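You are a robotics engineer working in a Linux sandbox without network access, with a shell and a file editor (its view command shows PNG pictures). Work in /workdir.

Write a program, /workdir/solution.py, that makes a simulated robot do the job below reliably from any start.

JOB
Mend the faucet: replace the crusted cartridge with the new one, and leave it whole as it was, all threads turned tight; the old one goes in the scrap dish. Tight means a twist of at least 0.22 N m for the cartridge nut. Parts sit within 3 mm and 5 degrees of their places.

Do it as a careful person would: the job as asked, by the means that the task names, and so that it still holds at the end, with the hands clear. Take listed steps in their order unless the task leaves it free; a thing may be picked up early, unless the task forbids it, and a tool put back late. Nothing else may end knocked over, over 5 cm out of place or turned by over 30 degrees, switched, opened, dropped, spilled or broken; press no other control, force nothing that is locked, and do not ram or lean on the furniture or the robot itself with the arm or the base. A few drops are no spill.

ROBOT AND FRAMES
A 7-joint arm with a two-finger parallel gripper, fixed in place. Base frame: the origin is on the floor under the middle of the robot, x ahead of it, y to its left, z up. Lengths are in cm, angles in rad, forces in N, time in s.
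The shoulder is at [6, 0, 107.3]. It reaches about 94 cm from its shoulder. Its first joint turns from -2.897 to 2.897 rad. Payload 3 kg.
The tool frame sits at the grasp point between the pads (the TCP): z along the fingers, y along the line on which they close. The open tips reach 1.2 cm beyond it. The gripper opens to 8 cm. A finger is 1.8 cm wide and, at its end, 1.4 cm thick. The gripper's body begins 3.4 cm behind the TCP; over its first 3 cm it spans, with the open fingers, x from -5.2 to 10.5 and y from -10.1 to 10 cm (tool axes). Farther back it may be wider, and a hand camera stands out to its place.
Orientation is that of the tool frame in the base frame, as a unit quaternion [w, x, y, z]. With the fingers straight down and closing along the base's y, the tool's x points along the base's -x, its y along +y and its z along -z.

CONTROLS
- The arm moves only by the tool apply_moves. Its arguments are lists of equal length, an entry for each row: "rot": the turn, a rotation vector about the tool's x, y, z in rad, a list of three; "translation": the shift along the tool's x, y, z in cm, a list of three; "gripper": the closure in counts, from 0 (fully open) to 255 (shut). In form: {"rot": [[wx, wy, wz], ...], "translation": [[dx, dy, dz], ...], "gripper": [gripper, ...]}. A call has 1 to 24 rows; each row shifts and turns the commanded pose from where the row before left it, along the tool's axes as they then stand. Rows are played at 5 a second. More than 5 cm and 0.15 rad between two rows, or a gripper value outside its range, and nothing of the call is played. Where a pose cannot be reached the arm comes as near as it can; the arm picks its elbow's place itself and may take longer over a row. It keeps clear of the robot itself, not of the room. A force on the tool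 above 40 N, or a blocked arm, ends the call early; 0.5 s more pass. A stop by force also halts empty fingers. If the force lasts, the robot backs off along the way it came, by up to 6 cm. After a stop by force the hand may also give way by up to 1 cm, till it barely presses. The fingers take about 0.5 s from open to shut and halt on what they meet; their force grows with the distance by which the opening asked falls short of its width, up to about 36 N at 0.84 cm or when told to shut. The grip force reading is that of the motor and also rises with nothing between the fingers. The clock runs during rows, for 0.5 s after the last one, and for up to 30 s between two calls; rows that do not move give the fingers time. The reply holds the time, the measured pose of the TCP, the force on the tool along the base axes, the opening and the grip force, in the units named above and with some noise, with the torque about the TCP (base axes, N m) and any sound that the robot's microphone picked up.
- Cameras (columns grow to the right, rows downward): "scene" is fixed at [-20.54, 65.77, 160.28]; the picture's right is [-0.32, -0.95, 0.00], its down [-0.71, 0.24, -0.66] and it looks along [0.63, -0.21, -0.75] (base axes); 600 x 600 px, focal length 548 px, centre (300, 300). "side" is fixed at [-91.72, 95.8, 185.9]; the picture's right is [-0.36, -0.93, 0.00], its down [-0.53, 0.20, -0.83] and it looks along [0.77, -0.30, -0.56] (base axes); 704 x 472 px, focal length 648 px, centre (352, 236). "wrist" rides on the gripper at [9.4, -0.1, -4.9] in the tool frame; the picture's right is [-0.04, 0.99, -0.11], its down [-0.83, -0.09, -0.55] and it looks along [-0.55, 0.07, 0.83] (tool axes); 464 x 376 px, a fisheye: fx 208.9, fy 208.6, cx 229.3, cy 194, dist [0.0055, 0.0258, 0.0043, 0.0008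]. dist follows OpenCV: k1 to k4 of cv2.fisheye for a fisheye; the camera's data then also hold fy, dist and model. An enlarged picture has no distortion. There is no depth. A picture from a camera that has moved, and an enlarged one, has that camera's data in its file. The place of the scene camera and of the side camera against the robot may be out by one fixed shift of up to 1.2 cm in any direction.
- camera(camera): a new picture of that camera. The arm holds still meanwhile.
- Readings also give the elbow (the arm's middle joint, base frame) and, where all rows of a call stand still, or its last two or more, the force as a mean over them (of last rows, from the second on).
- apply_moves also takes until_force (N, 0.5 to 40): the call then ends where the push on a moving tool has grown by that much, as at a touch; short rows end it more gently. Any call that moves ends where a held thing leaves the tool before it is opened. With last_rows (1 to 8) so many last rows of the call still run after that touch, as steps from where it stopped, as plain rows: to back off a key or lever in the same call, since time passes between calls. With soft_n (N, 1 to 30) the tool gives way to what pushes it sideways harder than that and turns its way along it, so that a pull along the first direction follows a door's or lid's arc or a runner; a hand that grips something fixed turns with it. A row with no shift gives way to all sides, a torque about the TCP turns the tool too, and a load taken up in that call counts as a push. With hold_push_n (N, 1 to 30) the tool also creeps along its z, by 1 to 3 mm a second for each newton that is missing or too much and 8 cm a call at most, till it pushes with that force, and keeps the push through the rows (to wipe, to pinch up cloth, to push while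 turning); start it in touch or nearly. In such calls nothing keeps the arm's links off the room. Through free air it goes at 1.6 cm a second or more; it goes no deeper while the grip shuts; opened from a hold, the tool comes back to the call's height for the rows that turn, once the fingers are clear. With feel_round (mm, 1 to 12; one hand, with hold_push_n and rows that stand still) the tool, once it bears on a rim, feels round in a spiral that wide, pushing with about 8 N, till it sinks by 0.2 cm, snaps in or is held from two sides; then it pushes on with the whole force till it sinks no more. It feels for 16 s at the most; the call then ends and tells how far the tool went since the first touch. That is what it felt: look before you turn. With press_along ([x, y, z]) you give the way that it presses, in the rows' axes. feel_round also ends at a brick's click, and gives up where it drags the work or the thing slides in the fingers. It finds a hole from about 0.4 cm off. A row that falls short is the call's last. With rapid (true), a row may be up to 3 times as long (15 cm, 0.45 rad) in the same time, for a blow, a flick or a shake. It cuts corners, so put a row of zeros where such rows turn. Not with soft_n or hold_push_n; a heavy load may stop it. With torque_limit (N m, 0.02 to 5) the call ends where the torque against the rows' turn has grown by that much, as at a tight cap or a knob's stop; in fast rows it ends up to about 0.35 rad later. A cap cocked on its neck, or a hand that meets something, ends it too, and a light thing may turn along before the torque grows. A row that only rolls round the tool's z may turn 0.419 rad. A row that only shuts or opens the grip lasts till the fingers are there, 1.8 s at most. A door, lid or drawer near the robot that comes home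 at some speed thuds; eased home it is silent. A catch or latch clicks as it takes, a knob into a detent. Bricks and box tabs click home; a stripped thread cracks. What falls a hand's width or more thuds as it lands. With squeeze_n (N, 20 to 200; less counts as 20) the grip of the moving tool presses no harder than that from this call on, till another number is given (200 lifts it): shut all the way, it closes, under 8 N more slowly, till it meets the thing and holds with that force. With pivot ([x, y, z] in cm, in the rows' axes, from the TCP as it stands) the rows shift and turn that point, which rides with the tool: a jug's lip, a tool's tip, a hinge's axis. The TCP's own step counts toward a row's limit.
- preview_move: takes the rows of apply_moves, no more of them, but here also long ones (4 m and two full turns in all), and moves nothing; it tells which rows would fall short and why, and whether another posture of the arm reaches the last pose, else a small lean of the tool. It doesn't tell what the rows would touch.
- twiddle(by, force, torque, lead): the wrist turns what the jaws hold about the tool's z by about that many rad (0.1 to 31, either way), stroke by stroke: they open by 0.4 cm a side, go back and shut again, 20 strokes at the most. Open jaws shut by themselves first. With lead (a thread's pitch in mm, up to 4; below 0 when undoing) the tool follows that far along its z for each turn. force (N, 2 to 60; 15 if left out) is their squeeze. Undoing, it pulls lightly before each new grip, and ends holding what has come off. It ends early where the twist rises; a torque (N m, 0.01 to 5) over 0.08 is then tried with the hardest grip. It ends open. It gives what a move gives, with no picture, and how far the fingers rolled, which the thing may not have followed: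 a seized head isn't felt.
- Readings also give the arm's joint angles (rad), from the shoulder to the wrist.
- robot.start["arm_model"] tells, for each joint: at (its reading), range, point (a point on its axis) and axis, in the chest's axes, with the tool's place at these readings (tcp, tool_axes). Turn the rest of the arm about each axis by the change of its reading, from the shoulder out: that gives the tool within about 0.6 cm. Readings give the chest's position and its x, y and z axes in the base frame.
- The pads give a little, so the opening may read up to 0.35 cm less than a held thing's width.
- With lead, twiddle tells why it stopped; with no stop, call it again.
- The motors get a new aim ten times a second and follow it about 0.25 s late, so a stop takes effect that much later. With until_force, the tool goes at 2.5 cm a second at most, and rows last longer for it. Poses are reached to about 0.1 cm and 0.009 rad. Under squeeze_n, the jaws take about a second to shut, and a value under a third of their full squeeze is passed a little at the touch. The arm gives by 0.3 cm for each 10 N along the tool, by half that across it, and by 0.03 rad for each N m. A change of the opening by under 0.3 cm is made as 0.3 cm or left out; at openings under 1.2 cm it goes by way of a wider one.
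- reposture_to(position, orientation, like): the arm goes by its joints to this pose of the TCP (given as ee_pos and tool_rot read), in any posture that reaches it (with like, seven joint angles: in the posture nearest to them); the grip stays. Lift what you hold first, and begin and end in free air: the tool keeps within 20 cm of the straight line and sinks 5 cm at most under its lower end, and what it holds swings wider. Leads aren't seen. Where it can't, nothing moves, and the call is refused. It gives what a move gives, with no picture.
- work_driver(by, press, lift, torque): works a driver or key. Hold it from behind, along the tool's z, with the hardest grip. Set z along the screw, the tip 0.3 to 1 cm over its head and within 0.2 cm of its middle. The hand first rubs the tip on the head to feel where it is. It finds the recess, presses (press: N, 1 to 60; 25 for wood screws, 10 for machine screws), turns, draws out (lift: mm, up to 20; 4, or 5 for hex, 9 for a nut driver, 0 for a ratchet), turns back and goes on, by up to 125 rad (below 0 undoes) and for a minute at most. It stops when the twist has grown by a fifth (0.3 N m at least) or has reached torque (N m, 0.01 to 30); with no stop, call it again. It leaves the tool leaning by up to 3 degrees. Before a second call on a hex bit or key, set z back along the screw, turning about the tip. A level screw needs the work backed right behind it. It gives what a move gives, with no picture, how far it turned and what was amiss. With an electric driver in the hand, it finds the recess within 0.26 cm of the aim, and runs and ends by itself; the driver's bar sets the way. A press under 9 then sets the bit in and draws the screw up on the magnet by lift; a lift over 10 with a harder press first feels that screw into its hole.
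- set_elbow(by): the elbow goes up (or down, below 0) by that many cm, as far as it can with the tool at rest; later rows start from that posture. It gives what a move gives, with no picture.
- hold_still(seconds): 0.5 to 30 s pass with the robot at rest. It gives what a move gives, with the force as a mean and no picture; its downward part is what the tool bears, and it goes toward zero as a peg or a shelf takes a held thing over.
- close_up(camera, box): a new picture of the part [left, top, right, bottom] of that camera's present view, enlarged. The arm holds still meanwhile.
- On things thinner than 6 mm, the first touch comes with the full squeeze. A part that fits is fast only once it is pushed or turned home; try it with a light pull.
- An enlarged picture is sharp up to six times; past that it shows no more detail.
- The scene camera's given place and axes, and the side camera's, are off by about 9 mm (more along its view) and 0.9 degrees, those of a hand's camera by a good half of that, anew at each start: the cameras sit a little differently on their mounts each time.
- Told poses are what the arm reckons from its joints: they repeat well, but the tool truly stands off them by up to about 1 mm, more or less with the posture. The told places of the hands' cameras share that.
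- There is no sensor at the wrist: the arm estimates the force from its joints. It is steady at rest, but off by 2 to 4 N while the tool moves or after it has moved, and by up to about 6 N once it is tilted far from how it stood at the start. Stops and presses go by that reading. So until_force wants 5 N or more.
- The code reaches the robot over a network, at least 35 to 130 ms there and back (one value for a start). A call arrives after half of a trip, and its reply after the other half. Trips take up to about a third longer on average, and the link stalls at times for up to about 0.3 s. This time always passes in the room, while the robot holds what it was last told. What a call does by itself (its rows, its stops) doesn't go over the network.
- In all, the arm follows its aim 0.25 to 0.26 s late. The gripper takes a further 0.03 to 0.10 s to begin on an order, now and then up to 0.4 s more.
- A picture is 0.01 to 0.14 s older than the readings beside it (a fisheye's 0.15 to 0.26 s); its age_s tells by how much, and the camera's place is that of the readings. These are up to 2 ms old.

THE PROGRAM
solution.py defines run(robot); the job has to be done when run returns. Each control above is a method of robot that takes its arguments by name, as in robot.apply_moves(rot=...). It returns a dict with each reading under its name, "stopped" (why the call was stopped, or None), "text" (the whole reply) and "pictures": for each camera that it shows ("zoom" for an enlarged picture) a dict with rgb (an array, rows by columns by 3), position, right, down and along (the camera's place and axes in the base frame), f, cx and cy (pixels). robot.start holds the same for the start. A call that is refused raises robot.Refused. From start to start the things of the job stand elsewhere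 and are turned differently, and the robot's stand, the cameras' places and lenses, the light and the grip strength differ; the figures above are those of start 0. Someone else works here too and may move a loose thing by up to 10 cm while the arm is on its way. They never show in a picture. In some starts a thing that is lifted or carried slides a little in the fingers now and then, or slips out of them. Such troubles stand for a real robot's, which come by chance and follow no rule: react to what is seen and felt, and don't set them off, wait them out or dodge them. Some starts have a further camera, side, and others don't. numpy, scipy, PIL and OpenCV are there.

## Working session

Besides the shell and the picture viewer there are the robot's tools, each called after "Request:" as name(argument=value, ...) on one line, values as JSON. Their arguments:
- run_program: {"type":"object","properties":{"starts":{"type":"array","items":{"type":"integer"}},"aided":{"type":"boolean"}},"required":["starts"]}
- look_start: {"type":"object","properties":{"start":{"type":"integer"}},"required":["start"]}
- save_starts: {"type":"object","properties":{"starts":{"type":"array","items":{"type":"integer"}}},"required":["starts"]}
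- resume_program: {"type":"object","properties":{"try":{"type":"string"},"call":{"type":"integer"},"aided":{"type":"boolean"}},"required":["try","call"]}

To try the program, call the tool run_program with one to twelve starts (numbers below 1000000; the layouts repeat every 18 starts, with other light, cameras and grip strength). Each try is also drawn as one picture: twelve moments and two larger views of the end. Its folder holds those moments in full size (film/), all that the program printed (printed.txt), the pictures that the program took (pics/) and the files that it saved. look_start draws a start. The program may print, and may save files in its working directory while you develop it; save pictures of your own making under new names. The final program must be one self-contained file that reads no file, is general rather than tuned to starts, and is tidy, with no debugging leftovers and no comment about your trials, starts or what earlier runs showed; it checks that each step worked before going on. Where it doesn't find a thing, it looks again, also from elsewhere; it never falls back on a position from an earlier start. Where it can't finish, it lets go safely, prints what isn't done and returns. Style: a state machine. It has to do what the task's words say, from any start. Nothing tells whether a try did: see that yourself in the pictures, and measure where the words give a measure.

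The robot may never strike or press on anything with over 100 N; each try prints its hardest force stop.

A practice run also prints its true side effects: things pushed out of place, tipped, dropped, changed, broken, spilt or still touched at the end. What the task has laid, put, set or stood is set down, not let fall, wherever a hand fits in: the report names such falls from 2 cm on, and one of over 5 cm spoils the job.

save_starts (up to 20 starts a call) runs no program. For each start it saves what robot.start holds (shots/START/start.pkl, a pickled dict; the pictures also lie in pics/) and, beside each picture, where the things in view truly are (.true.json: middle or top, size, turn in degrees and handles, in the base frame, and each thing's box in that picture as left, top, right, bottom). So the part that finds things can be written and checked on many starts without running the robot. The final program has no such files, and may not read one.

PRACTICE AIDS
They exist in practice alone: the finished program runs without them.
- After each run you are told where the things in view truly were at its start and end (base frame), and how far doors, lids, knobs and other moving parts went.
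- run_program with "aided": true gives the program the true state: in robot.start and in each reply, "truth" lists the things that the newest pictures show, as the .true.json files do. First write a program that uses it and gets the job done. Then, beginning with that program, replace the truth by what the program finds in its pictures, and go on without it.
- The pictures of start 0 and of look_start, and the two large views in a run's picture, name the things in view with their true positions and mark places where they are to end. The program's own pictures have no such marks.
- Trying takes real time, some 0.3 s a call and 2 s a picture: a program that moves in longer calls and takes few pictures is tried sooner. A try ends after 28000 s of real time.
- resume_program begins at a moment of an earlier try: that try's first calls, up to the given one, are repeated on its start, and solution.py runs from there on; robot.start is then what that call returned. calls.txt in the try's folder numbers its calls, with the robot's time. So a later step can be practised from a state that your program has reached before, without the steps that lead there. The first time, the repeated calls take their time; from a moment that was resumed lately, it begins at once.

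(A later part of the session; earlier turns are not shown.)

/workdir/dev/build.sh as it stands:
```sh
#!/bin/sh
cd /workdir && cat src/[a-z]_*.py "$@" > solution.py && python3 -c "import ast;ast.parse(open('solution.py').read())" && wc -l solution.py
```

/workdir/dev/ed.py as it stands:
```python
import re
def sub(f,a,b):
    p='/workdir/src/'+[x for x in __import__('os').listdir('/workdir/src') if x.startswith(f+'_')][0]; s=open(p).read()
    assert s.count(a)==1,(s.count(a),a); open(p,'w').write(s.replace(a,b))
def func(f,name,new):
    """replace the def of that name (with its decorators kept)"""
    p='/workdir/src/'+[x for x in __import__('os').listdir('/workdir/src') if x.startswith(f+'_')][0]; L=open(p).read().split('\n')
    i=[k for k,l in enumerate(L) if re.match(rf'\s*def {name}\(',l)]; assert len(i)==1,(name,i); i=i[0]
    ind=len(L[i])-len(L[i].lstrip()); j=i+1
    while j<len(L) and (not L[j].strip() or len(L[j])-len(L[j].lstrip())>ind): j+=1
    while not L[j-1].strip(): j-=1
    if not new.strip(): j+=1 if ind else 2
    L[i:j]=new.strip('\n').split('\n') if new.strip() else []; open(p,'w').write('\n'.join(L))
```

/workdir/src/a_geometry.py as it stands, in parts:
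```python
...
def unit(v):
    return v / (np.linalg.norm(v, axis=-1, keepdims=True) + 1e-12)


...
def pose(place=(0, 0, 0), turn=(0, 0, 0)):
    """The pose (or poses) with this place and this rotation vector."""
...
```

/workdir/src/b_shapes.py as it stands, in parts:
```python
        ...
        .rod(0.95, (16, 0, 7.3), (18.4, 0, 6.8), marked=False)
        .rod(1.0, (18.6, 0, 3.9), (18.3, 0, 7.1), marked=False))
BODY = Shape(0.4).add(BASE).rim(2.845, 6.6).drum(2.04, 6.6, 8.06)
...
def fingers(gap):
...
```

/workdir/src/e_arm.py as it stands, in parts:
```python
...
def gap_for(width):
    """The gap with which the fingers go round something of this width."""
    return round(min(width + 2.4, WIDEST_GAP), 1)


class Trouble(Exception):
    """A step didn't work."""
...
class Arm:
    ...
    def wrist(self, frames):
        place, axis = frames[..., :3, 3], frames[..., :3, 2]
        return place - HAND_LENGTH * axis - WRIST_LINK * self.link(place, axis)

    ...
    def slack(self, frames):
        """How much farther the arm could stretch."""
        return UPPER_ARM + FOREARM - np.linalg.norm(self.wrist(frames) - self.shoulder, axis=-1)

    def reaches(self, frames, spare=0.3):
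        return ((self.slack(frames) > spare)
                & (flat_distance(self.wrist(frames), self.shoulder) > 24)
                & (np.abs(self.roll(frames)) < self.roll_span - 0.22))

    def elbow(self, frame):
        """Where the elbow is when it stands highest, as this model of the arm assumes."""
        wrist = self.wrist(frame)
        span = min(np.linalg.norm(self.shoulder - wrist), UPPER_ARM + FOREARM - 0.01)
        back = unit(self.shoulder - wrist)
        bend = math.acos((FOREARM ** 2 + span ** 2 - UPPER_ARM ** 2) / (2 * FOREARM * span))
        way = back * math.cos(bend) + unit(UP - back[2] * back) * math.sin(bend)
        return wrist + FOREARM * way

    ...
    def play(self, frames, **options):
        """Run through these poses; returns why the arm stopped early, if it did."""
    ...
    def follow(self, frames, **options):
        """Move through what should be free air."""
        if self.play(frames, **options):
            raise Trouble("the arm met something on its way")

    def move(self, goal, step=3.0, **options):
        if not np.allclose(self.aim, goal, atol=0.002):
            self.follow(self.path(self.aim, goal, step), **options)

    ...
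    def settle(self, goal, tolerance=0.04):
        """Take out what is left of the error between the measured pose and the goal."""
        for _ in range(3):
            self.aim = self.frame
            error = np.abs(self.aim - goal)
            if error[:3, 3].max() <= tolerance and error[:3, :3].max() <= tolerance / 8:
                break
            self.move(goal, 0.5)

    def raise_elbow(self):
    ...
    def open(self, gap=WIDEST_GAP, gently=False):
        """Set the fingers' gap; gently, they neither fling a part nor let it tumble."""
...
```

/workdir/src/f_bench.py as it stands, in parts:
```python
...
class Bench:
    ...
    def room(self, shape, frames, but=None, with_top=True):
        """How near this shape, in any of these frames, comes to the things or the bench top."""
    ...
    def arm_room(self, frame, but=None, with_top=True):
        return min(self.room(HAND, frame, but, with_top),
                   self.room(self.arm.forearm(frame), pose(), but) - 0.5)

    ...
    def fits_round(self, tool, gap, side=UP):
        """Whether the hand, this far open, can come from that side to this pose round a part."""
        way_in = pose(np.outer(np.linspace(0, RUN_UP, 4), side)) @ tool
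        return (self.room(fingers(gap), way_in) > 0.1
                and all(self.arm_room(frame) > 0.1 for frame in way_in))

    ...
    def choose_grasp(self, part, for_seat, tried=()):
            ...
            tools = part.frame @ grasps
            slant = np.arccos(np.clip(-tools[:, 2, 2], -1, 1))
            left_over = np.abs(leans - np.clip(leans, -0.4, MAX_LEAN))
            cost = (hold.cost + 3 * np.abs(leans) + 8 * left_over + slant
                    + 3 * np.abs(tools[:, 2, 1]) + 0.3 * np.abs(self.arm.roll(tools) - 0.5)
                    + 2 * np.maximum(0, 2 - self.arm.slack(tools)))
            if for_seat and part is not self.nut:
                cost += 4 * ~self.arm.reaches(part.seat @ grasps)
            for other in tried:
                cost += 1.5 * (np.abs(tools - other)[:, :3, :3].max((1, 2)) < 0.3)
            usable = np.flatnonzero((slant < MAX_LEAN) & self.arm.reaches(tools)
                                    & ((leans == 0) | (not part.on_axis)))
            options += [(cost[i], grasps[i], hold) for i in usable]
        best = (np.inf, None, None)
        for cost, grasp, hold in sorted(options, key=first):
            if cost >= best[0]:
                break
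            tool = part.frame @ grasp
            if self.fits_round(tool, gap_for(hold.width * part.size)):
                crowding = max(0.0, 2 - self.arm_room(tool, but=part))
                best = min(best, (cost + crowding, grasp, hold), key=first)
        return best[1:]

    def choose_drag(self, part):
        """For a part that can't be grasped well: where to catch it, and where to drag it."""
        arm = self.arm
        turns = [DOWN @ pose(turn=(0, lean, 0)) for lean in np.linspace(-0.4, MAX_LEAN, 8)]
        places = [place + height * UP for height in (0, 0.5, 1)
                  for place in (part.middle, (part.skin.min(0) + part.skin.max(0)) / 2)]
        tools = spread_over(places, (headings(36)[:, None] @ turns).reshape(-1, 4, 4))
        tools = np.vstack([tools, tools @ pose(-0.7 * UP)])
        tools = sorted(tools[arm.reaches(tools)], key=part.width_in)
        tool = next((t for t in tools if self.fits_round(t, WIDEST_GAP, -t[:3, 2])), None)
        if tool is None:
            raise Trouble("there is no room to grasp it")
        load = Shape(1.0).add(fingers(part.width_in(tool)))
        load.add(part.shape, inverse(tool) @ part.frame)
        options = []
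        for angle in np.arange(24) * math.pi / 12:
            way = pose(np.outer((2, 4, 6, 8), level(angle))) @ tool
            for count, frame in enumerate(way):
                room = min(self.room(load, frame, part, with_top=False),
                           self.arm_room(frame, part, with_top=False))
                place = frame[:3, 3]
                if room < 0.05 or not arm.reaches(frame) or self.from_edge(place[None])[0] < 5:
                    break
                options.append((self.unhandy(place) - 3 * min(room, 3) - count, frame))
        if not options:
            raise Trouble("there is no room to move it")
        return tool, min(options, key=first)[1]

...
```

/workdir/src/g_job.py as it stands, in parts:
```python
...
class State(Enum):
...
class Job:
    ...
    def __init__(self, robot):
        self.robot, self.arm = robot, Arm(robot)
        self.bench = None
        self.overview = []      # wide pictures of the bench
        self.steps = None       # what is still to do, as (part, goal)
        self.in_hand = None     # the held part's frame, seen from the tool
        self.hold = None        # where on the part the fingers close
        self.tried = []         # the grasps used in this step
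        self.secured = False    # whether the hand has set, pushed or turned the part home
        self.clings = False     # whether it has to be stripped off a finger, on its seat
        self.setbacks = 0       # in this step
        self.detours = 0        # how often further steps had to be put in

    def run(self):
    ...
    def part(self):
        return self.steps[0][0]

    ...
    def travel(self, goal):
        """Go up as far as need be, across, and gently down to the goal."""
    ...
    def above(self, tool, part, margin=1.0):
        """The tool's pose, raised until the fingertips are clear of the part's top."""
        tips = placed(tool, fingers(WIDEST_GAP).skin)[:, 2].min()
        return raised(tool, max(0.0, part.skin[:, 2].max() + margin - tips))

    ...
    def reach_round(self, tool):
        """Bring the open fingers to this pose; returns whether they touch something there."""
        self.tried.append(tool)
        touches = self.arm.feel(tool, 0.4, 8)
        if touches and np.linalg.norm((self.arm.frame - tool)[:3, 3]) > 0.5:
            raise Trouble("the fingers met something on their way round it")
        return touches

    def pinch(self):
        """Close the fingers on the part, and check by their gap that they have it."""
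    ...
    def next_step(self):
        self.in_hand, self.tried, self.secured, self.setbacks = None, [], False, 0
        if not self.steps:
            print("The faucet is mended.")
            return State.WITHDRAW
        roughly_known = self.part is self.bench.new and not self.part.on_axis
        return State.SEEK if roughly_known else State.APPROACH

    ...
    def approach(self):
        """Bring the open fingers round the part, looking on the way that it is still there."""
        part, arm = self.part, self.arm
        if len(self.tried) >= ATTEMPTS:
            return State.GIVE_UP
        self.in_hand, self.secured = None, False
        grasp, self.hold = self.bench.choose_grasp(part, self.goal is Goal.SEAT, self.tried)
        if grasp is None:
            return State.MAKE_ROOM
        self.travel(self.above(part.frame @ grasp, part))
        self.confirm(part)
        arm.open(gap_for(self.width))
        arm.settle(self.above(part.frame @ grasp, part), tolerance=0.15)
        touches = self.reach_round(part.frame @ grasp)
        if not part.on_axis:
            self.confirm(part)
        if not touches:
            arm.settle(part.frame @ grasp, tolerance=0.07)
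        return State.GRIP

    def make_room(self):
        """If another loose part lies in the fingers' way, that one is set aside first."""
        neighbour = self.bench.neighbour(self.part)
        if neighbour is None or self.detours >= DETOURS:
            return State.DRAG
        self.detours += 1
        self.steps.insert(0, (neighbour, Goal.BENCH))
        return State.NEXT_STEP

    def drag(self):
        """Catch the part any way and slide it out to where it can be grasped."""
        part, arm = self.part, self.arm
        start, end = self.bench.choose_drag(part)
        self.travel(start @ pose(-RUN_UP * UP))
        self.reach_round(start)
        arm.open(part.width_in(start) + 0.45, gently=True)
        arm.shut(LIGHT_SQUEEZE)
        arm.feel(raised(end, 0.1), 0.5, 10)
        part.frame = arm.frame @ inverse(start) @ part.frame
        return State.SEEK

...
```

View /tmp/o.png

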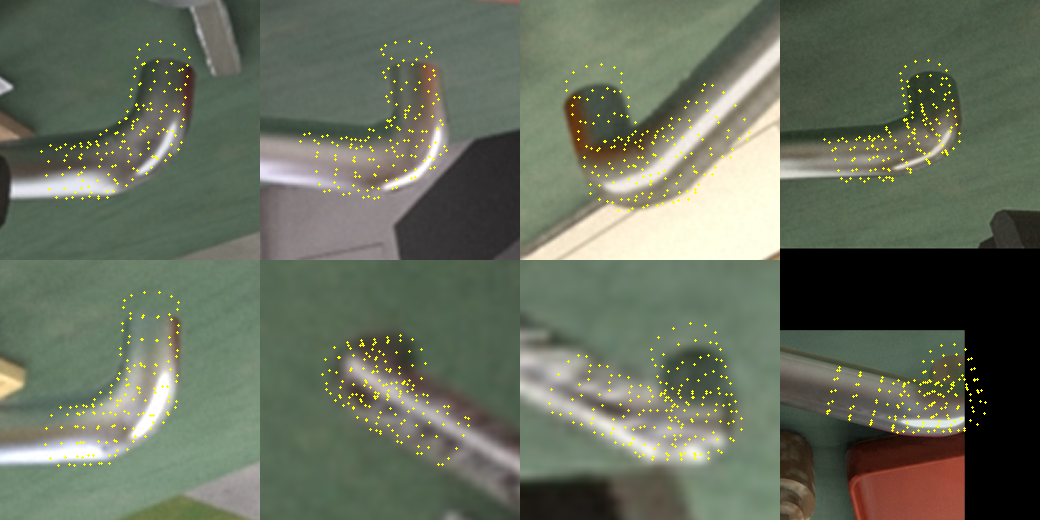

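```bash
cd /workdir && cat > /tmp/e.py <<'E'
exec(open('/workdir/dev/ed.py').read())
sub('b','(18.6, 0, 3.9)','(18.6, 0, 4.3)')
sub('e','''    def elbow(self, frame):''','''    def within_reach(self, frames):
        """These poses, drawn in toward the shoulder where the arm can't stretch to them."""
        lacking = np.maximum(0, 0.3 - self.slack(frames))[:, None]
        return pose(lacking * unit(self.shoulder - self.wrist(frames))) @ frames

    def elbow(self, frame):''')
sub('e','''        if self.play(frames, **options):
            raise Trouble("the arm met''','''        if self.play(self.within_reach(np.array(frames)), **options):
            raise Trouble("the arm met''')
sub('e','''            self.move(goal, 0.5)
''','''            self.move(goal, 0.5, until_force=12)
''')
sub('g','''        self.tried.append(tool)
        touches = self.arm.feel''','''        touches = self.arm.feel''')
sub('g','''        if grasp is None:
            return State.MAKE_ROOM
        self.travel(self.above(part.frame @ grasp, part))
''','''        if grasp is None or (self.misses > 2 and not part.on_axis):
            return State.MAKE_ROOM
        self.tried.append(part.frame @ grasp)
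        self.misses += 1
        if not self.bench.fits_round(self.above(part.frame @ grasp, part), arm.gap):
            arm.open(gap_for(self.width))
        self.travel(self.above(part.frame @ grasp, part))
''')
sub('g','''        neighbour = self.bench.neighbour(self.part)
''','''        self.misses = 0
        neighbour = self.bench.neighbour(self.part)
''')
sub('g','''        start, end = self.bench.choose_drag(part)
''','''        start, end = self.bench.choose_drag(part, self.tried)
        self.tried.append(start)
''')
sub('g','''        self.clings = False
        self.pinch()
        self.in_hand = inverse''','''        self.clings, self.misses = False, 0
        self.pinch()
        self.in_hand = inverse''')
sub('g','''        self.setbacks = 0       # in this step
''','''        self.setbacks = 0       # in this step
        self.misses = 0         # approaches since the fingers last came round the part
''')
sub('f','''    def choose_drag(self, part):''','''    def choose_drag(self, part, tried=()):''')
sub('f','''        tools = sorted(tools[arm.reaches(tools)], key=part.width_in)
''','''        for other in tried:
            tools = tools[~turned_alike(tools, other)]
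        tools = sorted(tools[arm.reaches(tools)], key=part.width_in)
''')
sub('f','''                cost += 1.5 * (np.abs(tools - other)[:, :3, :3].max((1, 2)) < 0.3)
''','''                cost += 1.5 * turned_alike(tools, other)
''')
sub('f','''            tool = part.frame @ grasp
            if self.fits_round(tool, gap_for(hold.width * part.size)):
                crowding = max(0.0, 2 - self.arm_room(tool, but=part))
''','''            tool, gap = part.frame @ grasp, gap_for(hold.width * part.size)
            if self.fits_round(tool, gap):
                crowding = max(0.0, 2 - self.arm_room(tool, but=part))
                if not part.on_axis:
                    crowding += 3 * max(0.0, 0.7 - self.room(fingers(gap), tool, part, False))
''')
E
python3 /tmp/e.py; cat src/a_geometry.py
```

```text
import copy
import math
from dataclasses import dataclass
from enum import Enum, auto
from functools import cached_property, lru_cache
from itertools import chain
from operator import itemgetter

import cv2
import numpy as np
from scipy import ndimage
from scipy.optimize import least_squares
from scipy.spatial.transform import Rotation

# ---------------------------------------------------------------- geometry
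# Lengths are in cm and angles in rad. A pose is a 4 x 4 matrix, or a stack of them.

UP = np.array([0.0, 0.0, 1.0])
first = itemgetter(0)


def unit(v):
    return v / (np.linalg.norm(v, axis=-1, keepdims=True) + 1e-12)


def wrap(angle):
    return (angle + math.pi) % (2 * math.pi) - math.pi


def pose(place=(0, 0, 0), turn=(0, 0, 0)):
    """The pose (or poses) with this place and this rotation vector."""
    place, turn = np.broadcast_arrays(np.asarray(place, float), np.asarray(turn, float))
    out = np.zeros(place.shape[:-1] + (4, 4))
    axes = Rotation.from_rotvec(turn.reshape(-1, 3).copy()).as_matrix()
    out[..., :3, :3] = axes.reshape(place.shape[:-1] + (3, 3))
    out[..., :3, 3] = place
    out[..., 3, 3] = 1
    return out


def inverse(frame):
    return np.linalg.inv(frame)


def placed(frame, points):
    """Points given in a frame, as seen from outside that frame."""
    return points @ np.swapaxes(frame[..., :3, :3], -1, -2) + frame[..., None, :3, 3]


def raised(frame, height):
    return pose(height * UP) @ frame


def at_height(frame, height):
    return raised(frame, height - frame[2, 3])


def turn_between(a, b):
    """The shortest rotation vector that takes direction a to direction b."""
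    axis = np.cross(a, b)
    return unit(axis) * math.atan2(np.linalg.norm(axis), np.dot(a, b))


def heading(frame):
    return math.atan2(frame[1, 0], frame[0, 0])


def tilt(frame):
    return math.acos(np.clip(frame[2, 2], -1, 1))


def level(angle):
    return np.array([math.cos(angle), math.sin(angle), 0.0])


def flat_distance(a, b):
    return np.linalg.norm(np.asarray(a)[..., :2] - np.asarray(b)[..., :2], axis=-1)


def disc(middle, radius, step):
    """A level grid of points round a middle."""
    line = np.arange(-round(radius / step), round(radius / step) + 1) * step
    x, y = (v.ravel() for v in np.meshgrid(line, line))
    keep = np.hypot(x, y) <= radius + 1e-6
    return np.c_[x[keep], y[keep], np.zeros(keep.sum())] + middle


class Solid:
    """A box, or a cylinder along its own z, given by its frame and half sizes."""

    def __init__(self, frame, half, is_round, rounding=0.0):
        self.frame, self.half = frame, np.asarray(half, float)
        self.is_round, self.rounding = is_round, rounding
        self.inward = inverse(frame)

    def distance(self, points):
        p = np.abs(placed(self.inward, points))
        if self.is_round:
            over = np.stack([np.hypot(p[..., 0], p[..., 1]), p[..., 2]], -1) - self.half[1:]
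        else:
            over = p - self.half
        return np.linalg.norm(np.maximum(over, 0), axis=-1) + np.minimum(over.max(-1), 0)

    def hides(self, points, eye, margin):
        """Which lines from the points to the eye pass through the solid, grown by margin."""
        half = self.half + margin - 0.35 * self.rounding
        p = placed(self.inward, points)
        d = placed(self.inward, eye[None]) - p + 1e-9
        ends = np.stack([(-half - p) / d, (half - p) / d])
        enter, leave = ends.min(0), ends.max(0)
        if self.is_round:
            a = (d[:, :2] ** 2).sum(1)
            b = (p[:, :2] * d[:, :2]).sum(1)
            root = np.sqrt(np.maximum(b * b - a * ((p[:, :2] ** 2).sum(1) - half[0] ** 2), 0))
            enter[:, :2] = ((-b - root) / a)[:, None]
            leave[:, :2] = ((-b + root) / a)[:, None]
        return np.maximum(enter.max(1), 0) < np.minimum(leave.min(1), 1)


class Shape:
    """A thing as a set of solids, with marks along the edges that a camera may see.

    A mark holds its point, the edge's direction, the normals of the two faces that meet
    there (zero along the flank of a cylinder) and the radius to which the edge is rounded.
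    """

    def __init__(self, spacing, chrome=False):
        self.spacing, self.chrome = spacing, chrome
        self.solids = []
        self.marks = np.zeros((0, 13))

    def _mark(self, frame, points, along, face_a, face_b, rounding):
        vectors = [np.broadcast_to(v, points.shape) @ frame[:3, :3].T
                   for v in (along, face_a, face_b)]
        rows = np.hstack([placed(frame, points), *vectors, np.full((len(points), 1), rounding)])
        self.marks = np.vstack([self.marks, rows])

    def _spread(self, length):
        count = max(1, round(length / self.spacing))
        return (np.arange(count) + 0.5) / count - 0.5

    def rim(self, radius, z, facing=1, outward=1, rounding=0.0):
        angles = 2 * math.pi * self._spread(2 * math.pi * radius)
        radial = np.c_[np.cos(angles), np.sin(angles), 0 * angles]
        points = radial * (radius - rounding) + UP * (z - facing * rounding)
        self._mark(pose(), points, np.cross(UP, radial), facing * UP, outward * radial, rounding)
        return self

    def rod(self, radius, start, end, rounding=0.0, marked=True):
        start, end = np.asarray(start, float), np.asarray(end, float)
        length = np.linalg.norm(end - start)
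        frame = pose((start + end) / 2, turn_between(UP, end - start))
        self.solids.append(Solid(frame, (radius, radius, length / 2), True, rounding))
        for side in (UP, -UP) if marked else ():
            points = np.outer(self._spread(length) * (length - 2 * rounding), UP)
            self._mark(frame, points, side, 0.0, 0.0, radius)
        return self

    def drum(self, radius, foot, top, rounding=0.0):
        self.rod(radius, foot * UP, top * UP, rounding)
        return self.rim(radius, top, rounding=rounding).rim(radius, foot, facing=-1)

    def block(self, middle, size, turn=(0, 0, 0), rounding=0.0, marked=True):
        frame, half, axes = pose(middle, turn), np.asarray(size) / 2, np.eye(3)
        self.solids.append(Solid(frame, half, False, rounding))
        core = half - rounding
        for i, j, k in ((0, 1, 2), (1, 2, 0), (2, 0, 1)) if marked else ():
            for a in (axes[j], -axes[j]):
                for b in (axes[k], -axes[k]):
                    points = (np.outer(2 * self._spread(size[i]), axes[i]) + a + b) * core
                    self._mark(frame, points, axes[i], a, b, rounding)
        return self

    def add(self, other, frame=None, scale=1.0):
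        """Take in another shape, scaled and then placed."""
        frame = pose() if frame is None else frame
        for s in other.solids:
            own = s.frame.copy()
            own[:3, 3] *= scale
            self.solids.append(Solid(frame @ own, s.half * scale, s.is_round, s.rounding * scale))
        m = other.marks
        self._mark(frame, m[:, :3] * scale, m[:, 3:6], m[:, 6:9], m[:, 9:12], m[:, 12:] * scale)
        return self

    def scaled(self, scale):
        return Shape(self.spacing, self.chrome).add(self, scale=scale)

    def distance(self, points):
        return np.min([s.distance(points) for s in self.solids], axis=0)

    def hides(self, points, eye, margin=-0.04):
        return np.any([s.hides(points, eye, margin) for s in self.solids], axis=0)

    @cached_property
    def skin(self):
        """Points spread over the solids' surfaces."""
        out = []
        for s in self.solids:
            lines = [np.linspace(-h, h, 2 + int(h / self.spacing)) for h in s.half]
            if s.is_round:
                ring = [s.half[0] * level(a) for a in np.arange(12) * math.pi / 6]
                points = np.array([p + z * UP for p in ring for z in lines[2]])
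            else:
                points = np.stack(np.meshgrid(*lines), -1).reshape(-1, 3)
                points = points[(np.abs(points) > s.half - 1e-6).any(1)]
            out.append(placed(s.frame, points))
        return np.vstack(out)

    def outline(self, eyes, every=1):
        """For each eye: the edge points, their directions, normals and weights (0 if unseen)."""
        marks = self.marks[::every]
        point, along, face_a, face_b = (marks[:, i:i + 3] for i in (0, 3, 6, 9))
        rounding = marks[:, 12]
        sight = eyes[..., None, :] - point
        across = sight - (sight * along).sum(-1, keepdims=True) * along
        reach = np.linalg.norm(across, axis=-1) + 1e-9
        across /= reach[..., None]
        side = np.cross(along, across)
        side *= np.where((side * (face_a + face_b)).sum(-1, keepdims=True) < -1e-9, -1, 1)
        near = np.minimum(rounding / reach, 1)[..., None]
        edge = point + rounding[:, None] * (near * across + np.sqrt(1 - near ** 2) * side)
        a, b = (sight * face_a).sum(-1) > 0, (sight * face_b).sum(-1) > 0
        seen = np.where(face_a.any(1), np.where(rounding > 0, a ^ b, a | b), reach > rounding)
        outward = np.where(rounding[:, None] > 0, side, face_a + face_b)
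        return edge, along, outward, seen * reach / np.linalg.norm(sight, axis=-1)


@dataclass(eq=False)
class Thing:
    name: str
    shape: Shape
    frame: np.ndarray = None

    @property
    def place(self):
        return self.frame[:3, 3]

    @property
    def skin(self):
        return placed(self.frame, self.shape.skin)

    def distance(self, points):
        return self.shape.distance(placed(inverse(self.frame), points))

    def hides(self, points, eye, margin):
        inward = inverse(self.frame)
        return self.shape.hides(placed(inward, points), placed(inward, eye[None])[0], margin)
```

```bash
cd /workdir && cat > /tmp/e.py <<'E'
exec(open('/workdir/dev/ed.py').read())
sub('a','''def level(angle):''','''def turned_alike(frames, other):
    return np.abs(frames - other)[:, :3, :3].max((1, 2)) < 0.3


def level(angle):''')
sub('g','''        self.in_hand, self.tried, self.secured, self.setbacks = None, [], False, 0
''','''        self.in_hand, self.tried, self.secured = None, [], False
        self.setbacks = self.misses = 0
''')
sub('a','''import copy
import math
''','''"""Mend a faucet: replace its crusted cartridge with the new one.

The lever, the shroud and the cartridge nut come off and are stood on the bench. The crusted
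cartridge goes in the scrap dish and the new one in its seat. Then the nut is screwed down tight,
and the shroud and the lever are pressed back on.

Things are found by fitting the outlines of simple solid models to the edges in the pictures.
The same models tell where the hand has room. Job, at the end of the file, is the state machine.
"""

import copy
import math
''')
E
python3 /tmp/e.py; dev/build.sh dev/tail.py; timeout 500 python3 dev/t9.py 5 60 2>&1 | tail -15; cat src/c_vision.py src/d_finding.py
```

```text
1980 solution.py
044_start113 new cartridge face 1 rel [-30.8   2.6] reach 90 {} there is no room to grasp it 0
044_start113 lever face 0 rel [10.1  1.6] reach 69 {'faucet body': np.float64(0.3), 'scrap dish': np.float64(3.2)} there is no room to grasp it 0
044_start113 cartridge nut face 0 rel [14.4  1.3] reach 68 {'faucet body': np.float64(1.9)} there is no room to grasp it 0
044_start115 new cartridge face 3 rel [-1.6  9.6] reach 66 {'faucet body': np.float64(0.5), 'crusted cartridge': np.float64(4.4), 'leaflet': np.float64(4.1)} loop 7
044_start115 new cartridge face 1 rel [11.8 10.5] reach 63 {'leaflet': np.float64(0.2)} there is no room to move it 0
044_start119 shroud face 2 rel [-12.   21.6] reach 91 {'leaflet': np.float64(1.7)} there is no room to grasp it 0
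044_start119 shroud face 2 rel [-4.9 23. ] reach 90 {'leaflet': np.float64(0.7)} there is no room to grasp it 0
044_start121 new cartridge face 3 rel [9.7 1. ] reach 59 {'faucet body': np.float64(0.0)} there is no room to move it 0
# ------------------------------------------------------------------ vision

EDGE_BINS = 12


class Mount:
    """How a camera truly sits, relative to where its data say it does."""

    def __init__(self):
        self.error = pose()


class View:
    """One picture with its camera, and the things (the hand) that block its sight."""

    def __init__(self, picture, mount=None, blockers=()):
        self.rgb = np.asarray(picture["rgb"])
        self.size = np.array(self.rgb.shape[1::-1])
        self.told = pose(picture["position"])
        self.told[:3, :3] = np.column_stack([picture[k] for k in ("right", "down", "along")])
        self.focal = np.array([picture["f"], picture.get("fy", picture["f"])])
        self.centre = np.array([picture["cx"], picture["cy"]]) - 0.5
        self.fisheye = picture["dist"] if picture.get("model") == "fisheye" else None
        self.mount = mount or Mount()
        self.blockers = list(blockers)

    @property
    def frame(self):
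        return self.told @ self.mount.error

    @property
    def eye(self):
        return self.frame[:3, 3]

    def lens(self, local):
        """Pixels of points given in the camera's own frame."""
        xy, z = local[..., :2], local[..., 2:]
        if self.fisheye is None:
            return self.centre + self.focal * xy / np.maximum(z, 1e-3)
        radius = np.linalg.norm(xy, axis=-1, keepdims=True) + 1e-9
        angle = np.arctan2(radius, z)
        bent = angle * np.polyval([*self.fisheye[::-1], 1], angle ** 2)
        return self.centre + self.focal * xy * bent / radius

    def project(self, points):
        return self.lens(placed(inverse(self.frame), points))

    def index(self, pixels):
        """Rows and columns of these pixels, and which of them lie in the picture."""
        whole = np.rint(np.clip(pixels, 0, self.size - 1)).astype(np.int32)
        inside = ((whole > 1) & (whole < self.size - 2)).all(-1)
        if self.fisheye is not None:
            inside &= np.linalg.norm(pixels - self.centre, axis=-1) < 0.49 * self.size[0]
        return whole[..., 1], whole[..., 0], inside

    def sample(self, image, points):
        """The image's values where these points show, and which of them show at all."""
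        rows, columns, inside = self.index(self.project(points))
        return image[rows, columns], inside

    def open_to(self, points, others=(), margin=0.15):
        """Which points are hidden neither by the hand nor by these other things."""
        free = np.ones(len(points), bool)
        for thing in (*self.blockers, *others):
            free &= ~thing.hides(points, self.eye, margin)
        return free

    @cached_property
    def tint(self):
        """How much redder and how much bluer than the green bench each pixel is."""
        tone = np.log(cv2.GaussianBlur(self.rgb.astype(np.float32), (0, 0), 1.2) + 8)
        tint = tone[..., [0, 2]] - tone[..., 1:2]
        steps = np.arange(-0.6, 0.07, 0.02)
        pixels = tint.reshape(-1, 2)
        counts = np.histogramdd(pixels, [steps] * 2, weights=np.clip(-pixels.sum(1), 0, 0.3) ** 2)
        counts = ndimage.gaussian_filter(counts[0], 1)
        return tint - steps[list(np.unravel_index(counts.argmax(), counts.shape))] - 0.01

    @cached_property
    def colours(self):
        """Masks of the pixels that look like the bench, stand out from it, are red, or blue."""
        redder, bluer = self.tint[..., 0], self.tint[..., 1]
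        bench = np.hypot(redder, bluer) < 0.11
        grey = np.log(cv2.GaussianBlur(self.rgb.mean(2), (0, 0), 1.0) + 10)
        contrast = cv2.morphologyEx(grey, cv2.MORPH_GRADIENT, np.ones((5, 5), np.uint8))
        return {"bench": bench, "other": ~bench, "odd": ~bench | (contrast > 0.25),
                "red": redder > 0.7, "blue": (bluer > 0.35) & (redder < 0)}

    @cached_property
    def edges(self):
        """Edge points, and for each direction and pixel the nearest one that runs that way."""
        tone = np.log(cv2.GaussianBlur(self.rgb.astype(np.float32), (0, 0), 1.0) + 25)
        grey = tone.mean(2, keepdims=True)
        hue = cv2.GaussianBlur(tone - grey, (0, 0), 0.7)
        tone = np.dstack([grey, hue])
        gx, gy = (cv2.Sobel(tone, cv2.CV_32F, *d, scale=1 / 8) for d in ((1, 0), (0, 1)))
        xx, yy, xy = (gx * gx).sum(2), (gy * gy).sum(2), (gx * gy).sum(2)
        angle = 0.5 * np.arctan2(2 * xy, xx - yy)
        strength = np.sqrt((xx + yy + np.hypot(xx - yy, 2 * xy)) / 2)
        floor = max(2.6 * np.percentile(strength[strength > 0], 35), 0.007)
        grain = cv2.medianBlur(np.minimum(200 * strength / floor, 250).astype(np.uint8), 15)
        floor = floor * np.maximum(grain / 100, 1)
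        normal = np.dstack([np.cos(angle), np.sin(angle)])
        slope = (normal * np.minimum(strength / floor * 100, 30000)[..., None]).astype(np.int16)
        thin = cv2.Canny(slope[..., 0].copy(), slope[..., 1].copy(), 100, 200, L2gradient=True)
        rows, columns = np.nonzero(thin)
        n = normal[rows, columns]
        before, on, after = (
            ndimage.map_coordinates(strength, [rows + k * n[:, 1], columns + k * n[:, 0]],
                                    order=1, mode="nearest") for k in (-1, 0, 1))
        offset = (after - before) / np.maximum(2 * (2 * on - before - after), 1e-6)
        points = np.c_[columns, rows] + np.clip(offset, -0.7, 0.7)[:, None] * n
        points = np.vstack([points, [-1e4, -1e4]])
        nearest = np.full((EDGE_BINS, *thin.shape), len(points) - 1, np.int32)
        for k in range(EDGE_BINS):
            off_course = np.abs(wrap(2 * (angle[rows, columns] - k * math.pi / EDGE_BINS))) / 2
            chosen = np.flatnonzero(off_course < 0.3)
            if len(chosen):
                blank = np.ones(thin.shape, np.uint8)
                blank[rows[chosen], columns[chosen]] = 0
                labels = cv2.distanceTransformWithLabels(blank, cv2.DIST_L2, 5,
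                                                         labelType=cv2.DIST_LABEL_PIXEL)[1]
                nearest[k] = chosen[labels - 1]
        return points, nearest

    def match(self, shape, frames, every=1):
        """Pair the shape's outline, in each of these frames, with the picture's edges."""
        relative = inverse(self.frame) @ frames
        edge, along, outward, weight = shape.outline(inverse(relative)[..., :3, 3], every)
        local = placed(relative, edge)
        pixels = self.lens(local)
        run = self.lens(placed(relative, edge + 0.02 * along)) - pixels
        normal = unit(run[..., ::-1] * [-1, 1])
        angle = np.arctan2(normal[..., 1], normal[..., 0])
        bins = np.rint(angle * EDGE_BINS / math.pi).astype(np.int32) % EDGE_BINS
        rows, columns, inside = self.index(pixels)
        points, nearest = self.edges
        depth = local[..., 2] if self.fisheye is None else np.linalg.norm(local, axis=-1)
        return Match(edge, outward, pixels, normal, points[nearest[bins, rows, columns]],
                     np.abs(depth) / self.focal[0], weight, inside)


@dataclass
class Match:
    edge: np.ndarray        # outline points in the shape's frame
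    outward: np.ndarray     # the shape's normals there
    pixels: np.ndarray      # where the points would show
    normal: np.ndarray
    found: np.ndarray       # the nearest edge point that runs the same way
    pixel_size: np.ndarray
    weight: np.ndarray
    inside: np.ndarray

    def closeness(self, tolerance):
        miss = np.linalg.norm(self.found - self.pixels, axis=-1)
        return np.exp(-0.5 * miss ** 2 / ((tolerance / self.pixel_size) ** 2 + 1))

    def misses(self, view, frames, scale=1.0):
        """By how many cm the outline would lie beside its edges with the shape in these frames."""
        pixels = view.project(placed(frames, self.edge * scale))
        return ((pixels - self.found) * self.normal).sum(-1) * self.pixel_size


def rough_scores(shape, frames, views, tolerance, marks=130):
    """For many frames at once, the share of the outline that the pictures bear out."""
    every = max(1, round(len(shape.marks) / marks))
    scores = np.zeros(len(frames))
    for start in range(0, len(frames), 1000):
        for view in views:
            m = view.match(shape, frames[start:start + 1000], every)
            hits = (m.weight * m.inside * m.closeness(tolerance)).sum(-1)
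            scores[start:start + 1000] += hits / (m.weight.sum(-1) + 1e-6)
    return scores / len(views)


def visible_match(shape, frame, view, others):
    """A match in which hidden parts of the outline carry no weight."""
    m = view.match(shape, frame)
    eye = placed(inverse(frame), view.eye[None])[0]
    m.weight = (m.weight * m.inside * ~shape.hides(m.edge, eye)
                * view.open_to(placed(frame, m.edge), others, margin=-0.04))
    return m


def score(shape, frame, views, others=(), tolerance=0.05):
    """The share of the visible outline that lies on edges in the pictures."""
    matches = [visible_match(shape, frame, view, others) for view in views]
    hits = sum((m.weight * m.closeness(tolerance)).sum() for m in matches)
    return hits / max(sum(m.weight.sum() for m in matches), 10)


def nudged(frame, step):
    """The frame shifted and turned about its own origin, along the outer axes."""
    origin = pose(frame[..., :3, 3])
    return origin @ pose(step[..., :3], step[..., 3:]) @ inverse(origin) @ frame


def refine(shape, frame, views, freedom, others, tolerances):
    """Least-squares fit of the outline to the edges.

    freedom is how far each of the frame's six coordinates may be off.
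    """
    free = np.flatnonzero(freedom)
    prior, total = np.asarray(freedom)[free] ** -2.0, np.zeros(6)
    for tolerance in tolerances:
        matches = [visible_match(shape, frame, view, others) for view in views]
        weight = np.concatenate([m.weight * m.closeness(tolerance) for m in matches]) / 0.1 ** 2
        trials = nudged(frame, np.vstack([np.zeros(6), 1e-4 * np.eye(6)[free]]))
        misses = np.hstack([m.misses(view, trials) for view, m in zip(views, matches)])
        slope = (misses[1:] - misses[0]) / 1e-4
        step = np.zeros(6)
        step[free] = -np.linalg.solve(slope * weight @ slope.T + np.diag(prior),
                                      slope @ (weight * misses[0]) + prior * total[free])
        total += step
        frame = nudged(frame, step)
    return frame


def colour_share(points, frames, views, colour):
    """For each frame, the share of its points in view that show this colour."""
    hits, seen = np.zeros(len(frames)), np.zeros(len(frames))
    for start in range(0, len(frames), 5000):
        batch = slice(start, start + 5000)
        for view in views:
            shows, inside = view.sample(view.colours[colour], placed(frames[batch], points))
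            hits[batch] += (shows & inside).sum(-1)
            seen[batch] += inside.sum(-1)
    return hits / np.maximum(seen, 0.5 * len(points))


def belief(shape, frame, views, others=(), tolerance=0.05):
    """Like score, but the edges that the thing would cover must be missing as well.

    Chrome that mirrors the bench can't be told from it, so edges missing there count less.
    """
    thing, hits, total = Thing("", shape, frame), 0.0, 0.0
    for view in views:
        m = visible_match(shape, frame, view, others)
        hit = m.weight * m.closeness(tolerance)
        faint = (shape.chrome & (m.outward @ frame[2, :3] < 0.25)
                 & view.sample(view.colours["bench"], placed(frame, m.edge))[0])
        hits += hit.sum()
        total += (m.weight - 0.6 * faint * (m.weight - hit)).sum()
        for other in others:
            if thing.hides(other.skin, view.eye, 0.0).any():
                rest = [o for o in others if o is not other]
                m = visible_match(other.shape, other.frame, view, rest)
                covered = m.weight * thing.hides(placed(other.frame, m.edge), view.eye, -0.2)
                hits += (covered * (1 - m.closeness(tolerance / 2))).sum() / 2
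                total += covered.sum() / 2
    return hits / max(total, 0.15 * len(shape.marks))


def spread_over(places, frames):
    """Every one of these frames, shifted to every one of these places."""
    return (pose(places)[:, None] @ frames).reshape(-1, 4, 4)


def headings(count, span=2 * math.pi):
    return pose(turn=np.outer(np.arange(count) * span / count, UP))


def search(shape, guesses, views, spread, tolerance, others=(), final=0.05):
    """Let the likeliest guesses climb toward the edges; returns the best belief and frame.

    spread is about how far, in each of the six coordinates, the nearest guess may be off.
    """
    dice = np.random.default_rng(0)
    frames = guesses[np.argsort(-rough_scores(shape, guesses, views, tolerance, marks=70))[:64]]
    for keep, shrink in ((48, 1.0), (32, 0.8), (16, 0.6), (8, 0.4), (5, 0.3)):
        steps = dice.normal(size=(len(frames), 24, 6)) * spread * shrink * 0.7
        steps[:, 0] = 0
        brood = nudged(frames[:, None], steps)
        scores = rough_scores(shape, brood.reshape(-1, 4, 4), views, tolerance * shrink)
        scores = scores.reshape(len(frames), -1)
        frames = brood[np.arange(len(frames)), scores.argmax(1)][np.argsort(-scores.max(1))[:keep]]
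    ladder = np.geomspace(max(0.6 * tolerance, final), final, 6)
    frames = [refine(shape, f, views, spread, others, ladder) for f in frames]
    return max(((belief(shape, f, views, others, final), f) for f in frames), key=first)


# ----------------------------------------------------------------- finding

SURE = 0.55     # the share of an outline that has to show for a part to count as seen
LIKELY = 0.4    # the same where nothing could be mistaken for it
BENCH_HEIGHTS = np.arange(66.0, 83.0, 4.0)
# How far a part may be off along x, y and z, and about x and y.
PLAY_IN_SEAT = (0.05, 0.05, 0.2, 0.01, 0.01)
PLAY_ON_TOP = (0.3, 0.3, 0, 0, 0)


def likeliest(frames, shares, count):
    return frames[np.argsort(-shares)[:count]]


def find_faucet(views, places, spread):
    """The whole faucet: a wooden board with bare bench round it, and the right outline."""
    ring = np.array([level(a) for a in np.arange(16) * math.pi / 8])
    frames = pose(places)
    shares = (colour_share(4.3 * ring + BOARD_TOP * UP, frames, views, "other")
              * colour_share(10 * ring, frames, views, "bench")
              - colour_share(3 * ring, frames, views, "red"))
    guesses = spread_over(likeliest(places, shares, 250), headings(36))
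    return search(FAUCET.scaled(USUAL_SIZE), guesses, views, (0.8, 0.8, spread, 0, 0, 0.1), 0.6,
                  final=0.15)


def measure_faucet(views, rough, mount):
    """Fit the faucet's frame, its size factor and the camera's seat to all these pictures.

    Until the seat is known the pictures disagree, so each one is first matched by itself.
    """
    spread = np.array([2, 2, 2, 0.05, 0.03] + [0.35, 0.35, 0.7] + [0.008] * 3)
    alone = np.array([0.8, 0.8, 1.0, 0.01, 0.01, 0.03])
    guesses = nudged(rough, np.random.default_rng(0).normal(size=(1500, 6)) * alone)
    frames = [search(FAUCET.scaled(USUAL_SIZE), guesses, [view], alone / 2, 0.5)[1]
              for view in views]

    def apply(values):
        mount.error = pose(values[5:8], values[8:])
        return nudged(rough, np.r_[values[:3], values[3] * UP]), USUAL_SIZE + values[4]

    def misses(values):
        frame, scale = apply(values)
        return np.concatenate([values / spread] + [w * m.misses(view, frame, scale / size) / 0.1
                                                   for view, m, w in zip(views, matches, weights)])

    fitted, size = np.zeros(len(spread)), USUAL_SIZE
    for tolerance in (0.06, 0.2, 0.15, 0.1, 0.08, 0.06, 0.05, 0.04, 0.04):
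        matches = [visible_match(FAUCET.scaled(size), f, v, ()) for f, v in zip(frames, views)]
        weights = [np.sqrt(m.weight * m.closeness(tolerance)) for m in matches]
        fitted = least_squares(misses, fitted, x_scale=spread, loss="soft_l1", f_scale=2).x
        faucet, size = apply(fitted)
        frames = [faucet] * len(views)
    return faucet, size


def find_leaflet(views, middle, others):
    """The leaflet: a leaning sheet whose foot stands on bare bench."""
    across = np.linspace(-18, 18, 7)
    sheet = placed(LEAFLET_FACE, np.array([(x, y, 0) for x in across for y in (-12.5, 0)]))
    bare = np.array([(x, -2.5, 0) for x in (-24, *across, 24)] + [(-24, 1, 0), (24, 1, 0)])
    places = disc(middle, 50, 2.0)
    ring = np.array([4 * level(a) for a in np.arange(8) * math.pi / 4])
    on_border = np.abs(colour_share(ring, pose(places), views, "bench") - 0.5) < 0.3
    frames = spread_over(places[on_border], headings(60))
    frames = frames[((frames[:, :3, 3] - middle) * frames[:, :3, 1]).sum(1) > 0]
    shares = (colour_share(sheet, frames, views, "other")
              * colour_share(bare, frames, views, "bench"))
    return search(LEAFLET, likeliest(frames, shares, 1500), views, (1.5, 1.5, 0, 0, 0, 0.06), 1.2,
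                  others, final=0.3)


def find_dish(views, middle, others):
    """The scrap dish, which is the one large red thing on the bench."""
    places = disc(middle, 65, 1.0)
    shares = colour_share(disc(1.5 * UP, 4.5, 1.5), pose(places), views, "red")
    if shares.max() < 0.3:
        return 0.0, None
    guesses = spread_over(likeliest(places, shares, 40), headings(18, math.pi))
    return search(DISH, guesses, views, (0.6, 0.6, 0, 0, 0, 0.1), 0.6, others, final=0.2)


def resting_frames(part, place, height):
    """For each face of the part, the frames in which it may lie on it near this place."""
    counts = (1, 24, 1) if part.kind.is_round else (24,) * 4
    for quarter, count in enumerate(counts):
        droop = LEVER_DROOP if part.kind is LEVER_KIND and quarter % 2 else 0
        face = (pose(turn=(0, droop, 0)) @ pose(turn=(quarter * math.pi / 2, 0, 0))
                @ pose(-part.centre))
        sides = part.shape.solids[0].half[0]
        face[2, 3] += sides if quarter % 2 else -placed(face, part.shape.skin)[:, 2].min()
        yield spread_over(disc((*place[:2], height), 4.2, 0.7), headings(count) @ face)


def tumbled_frames(part, place, scatter, count=15000):
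    """Frames for a part that has come to rest near a place, turned any way."""
    dice = np.random.default_rng(0)
    turns = Rotation.from_quat(dice.normal(size=(count, 4))).as_rotvec()
    return pose(place + dice.normal(size=(count, 3)) * scatter, turns) @ pose(-part.centre)


def find_part(part, views, place, height, others):
    """A part near a place: upright, in its seat, or however it may have fallen."""
    shape, turn = part.shape, 0 if part.kind.is_round else 0.1
    on_faucet = place[2] > height + 6

    def best(guesses, spread, tolerance, handicap):
        seen, frame = search(shape, guesses, views, spread, tolerance, others)
        if part.kind is CARTRIDGE_KIND:
            frame = max(frame @ headings(36), key=lambda f: score(shape, f, views, others))
            frame = refine(shape, frame, views, spread, others, (0.08, 0.05, 0.04))
            seen = belief(shape, frame, views, others)
        points = placed(frame, np.vstack([shape.skin, part.centre]))
        gaps = [points[:, 2].min() - height]
        if not on_faucet:
            gaps += [other.distance(points).min() / 2 for other in others]
        return seen - handicap + min(0.0, min(gaps) + 0.2), frame

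    if on_faucet:
        seated = spread_over(np.outer(np.arange(0, part.kind.entry, 0.15), UP),
                             part.seat @ headings(36 if turn else 1))
        found = [best(seated, (*PLAY_IN_SEAT, turn), 0.2, 0.0)]
        tumbled = tumbled_frames(part, place, (0.8, 0.8, 1.2))
    else:
        found = [best(frames, (0.3, 0.3, 0.06, 0.005, 0.005, 0.1), 0.3, 0.0)
                 for frames in resting_frames(part, place, height)]
        tumbled = tumbled_frames(part, place + 0.5 * UP, (1.5, 1.5, 0.5))
    if max(found, key=first)[0] < 0.78:
        leaning = np.repeat([frame for _, frame in found], 16, axis=0)
        found += [best(guesses, (0.5,) * 3 + (0.15,) * 3, 0.5, 0.06)
                  for guesses in (leaning, tumbled)]
    return max(found, key=first)
```

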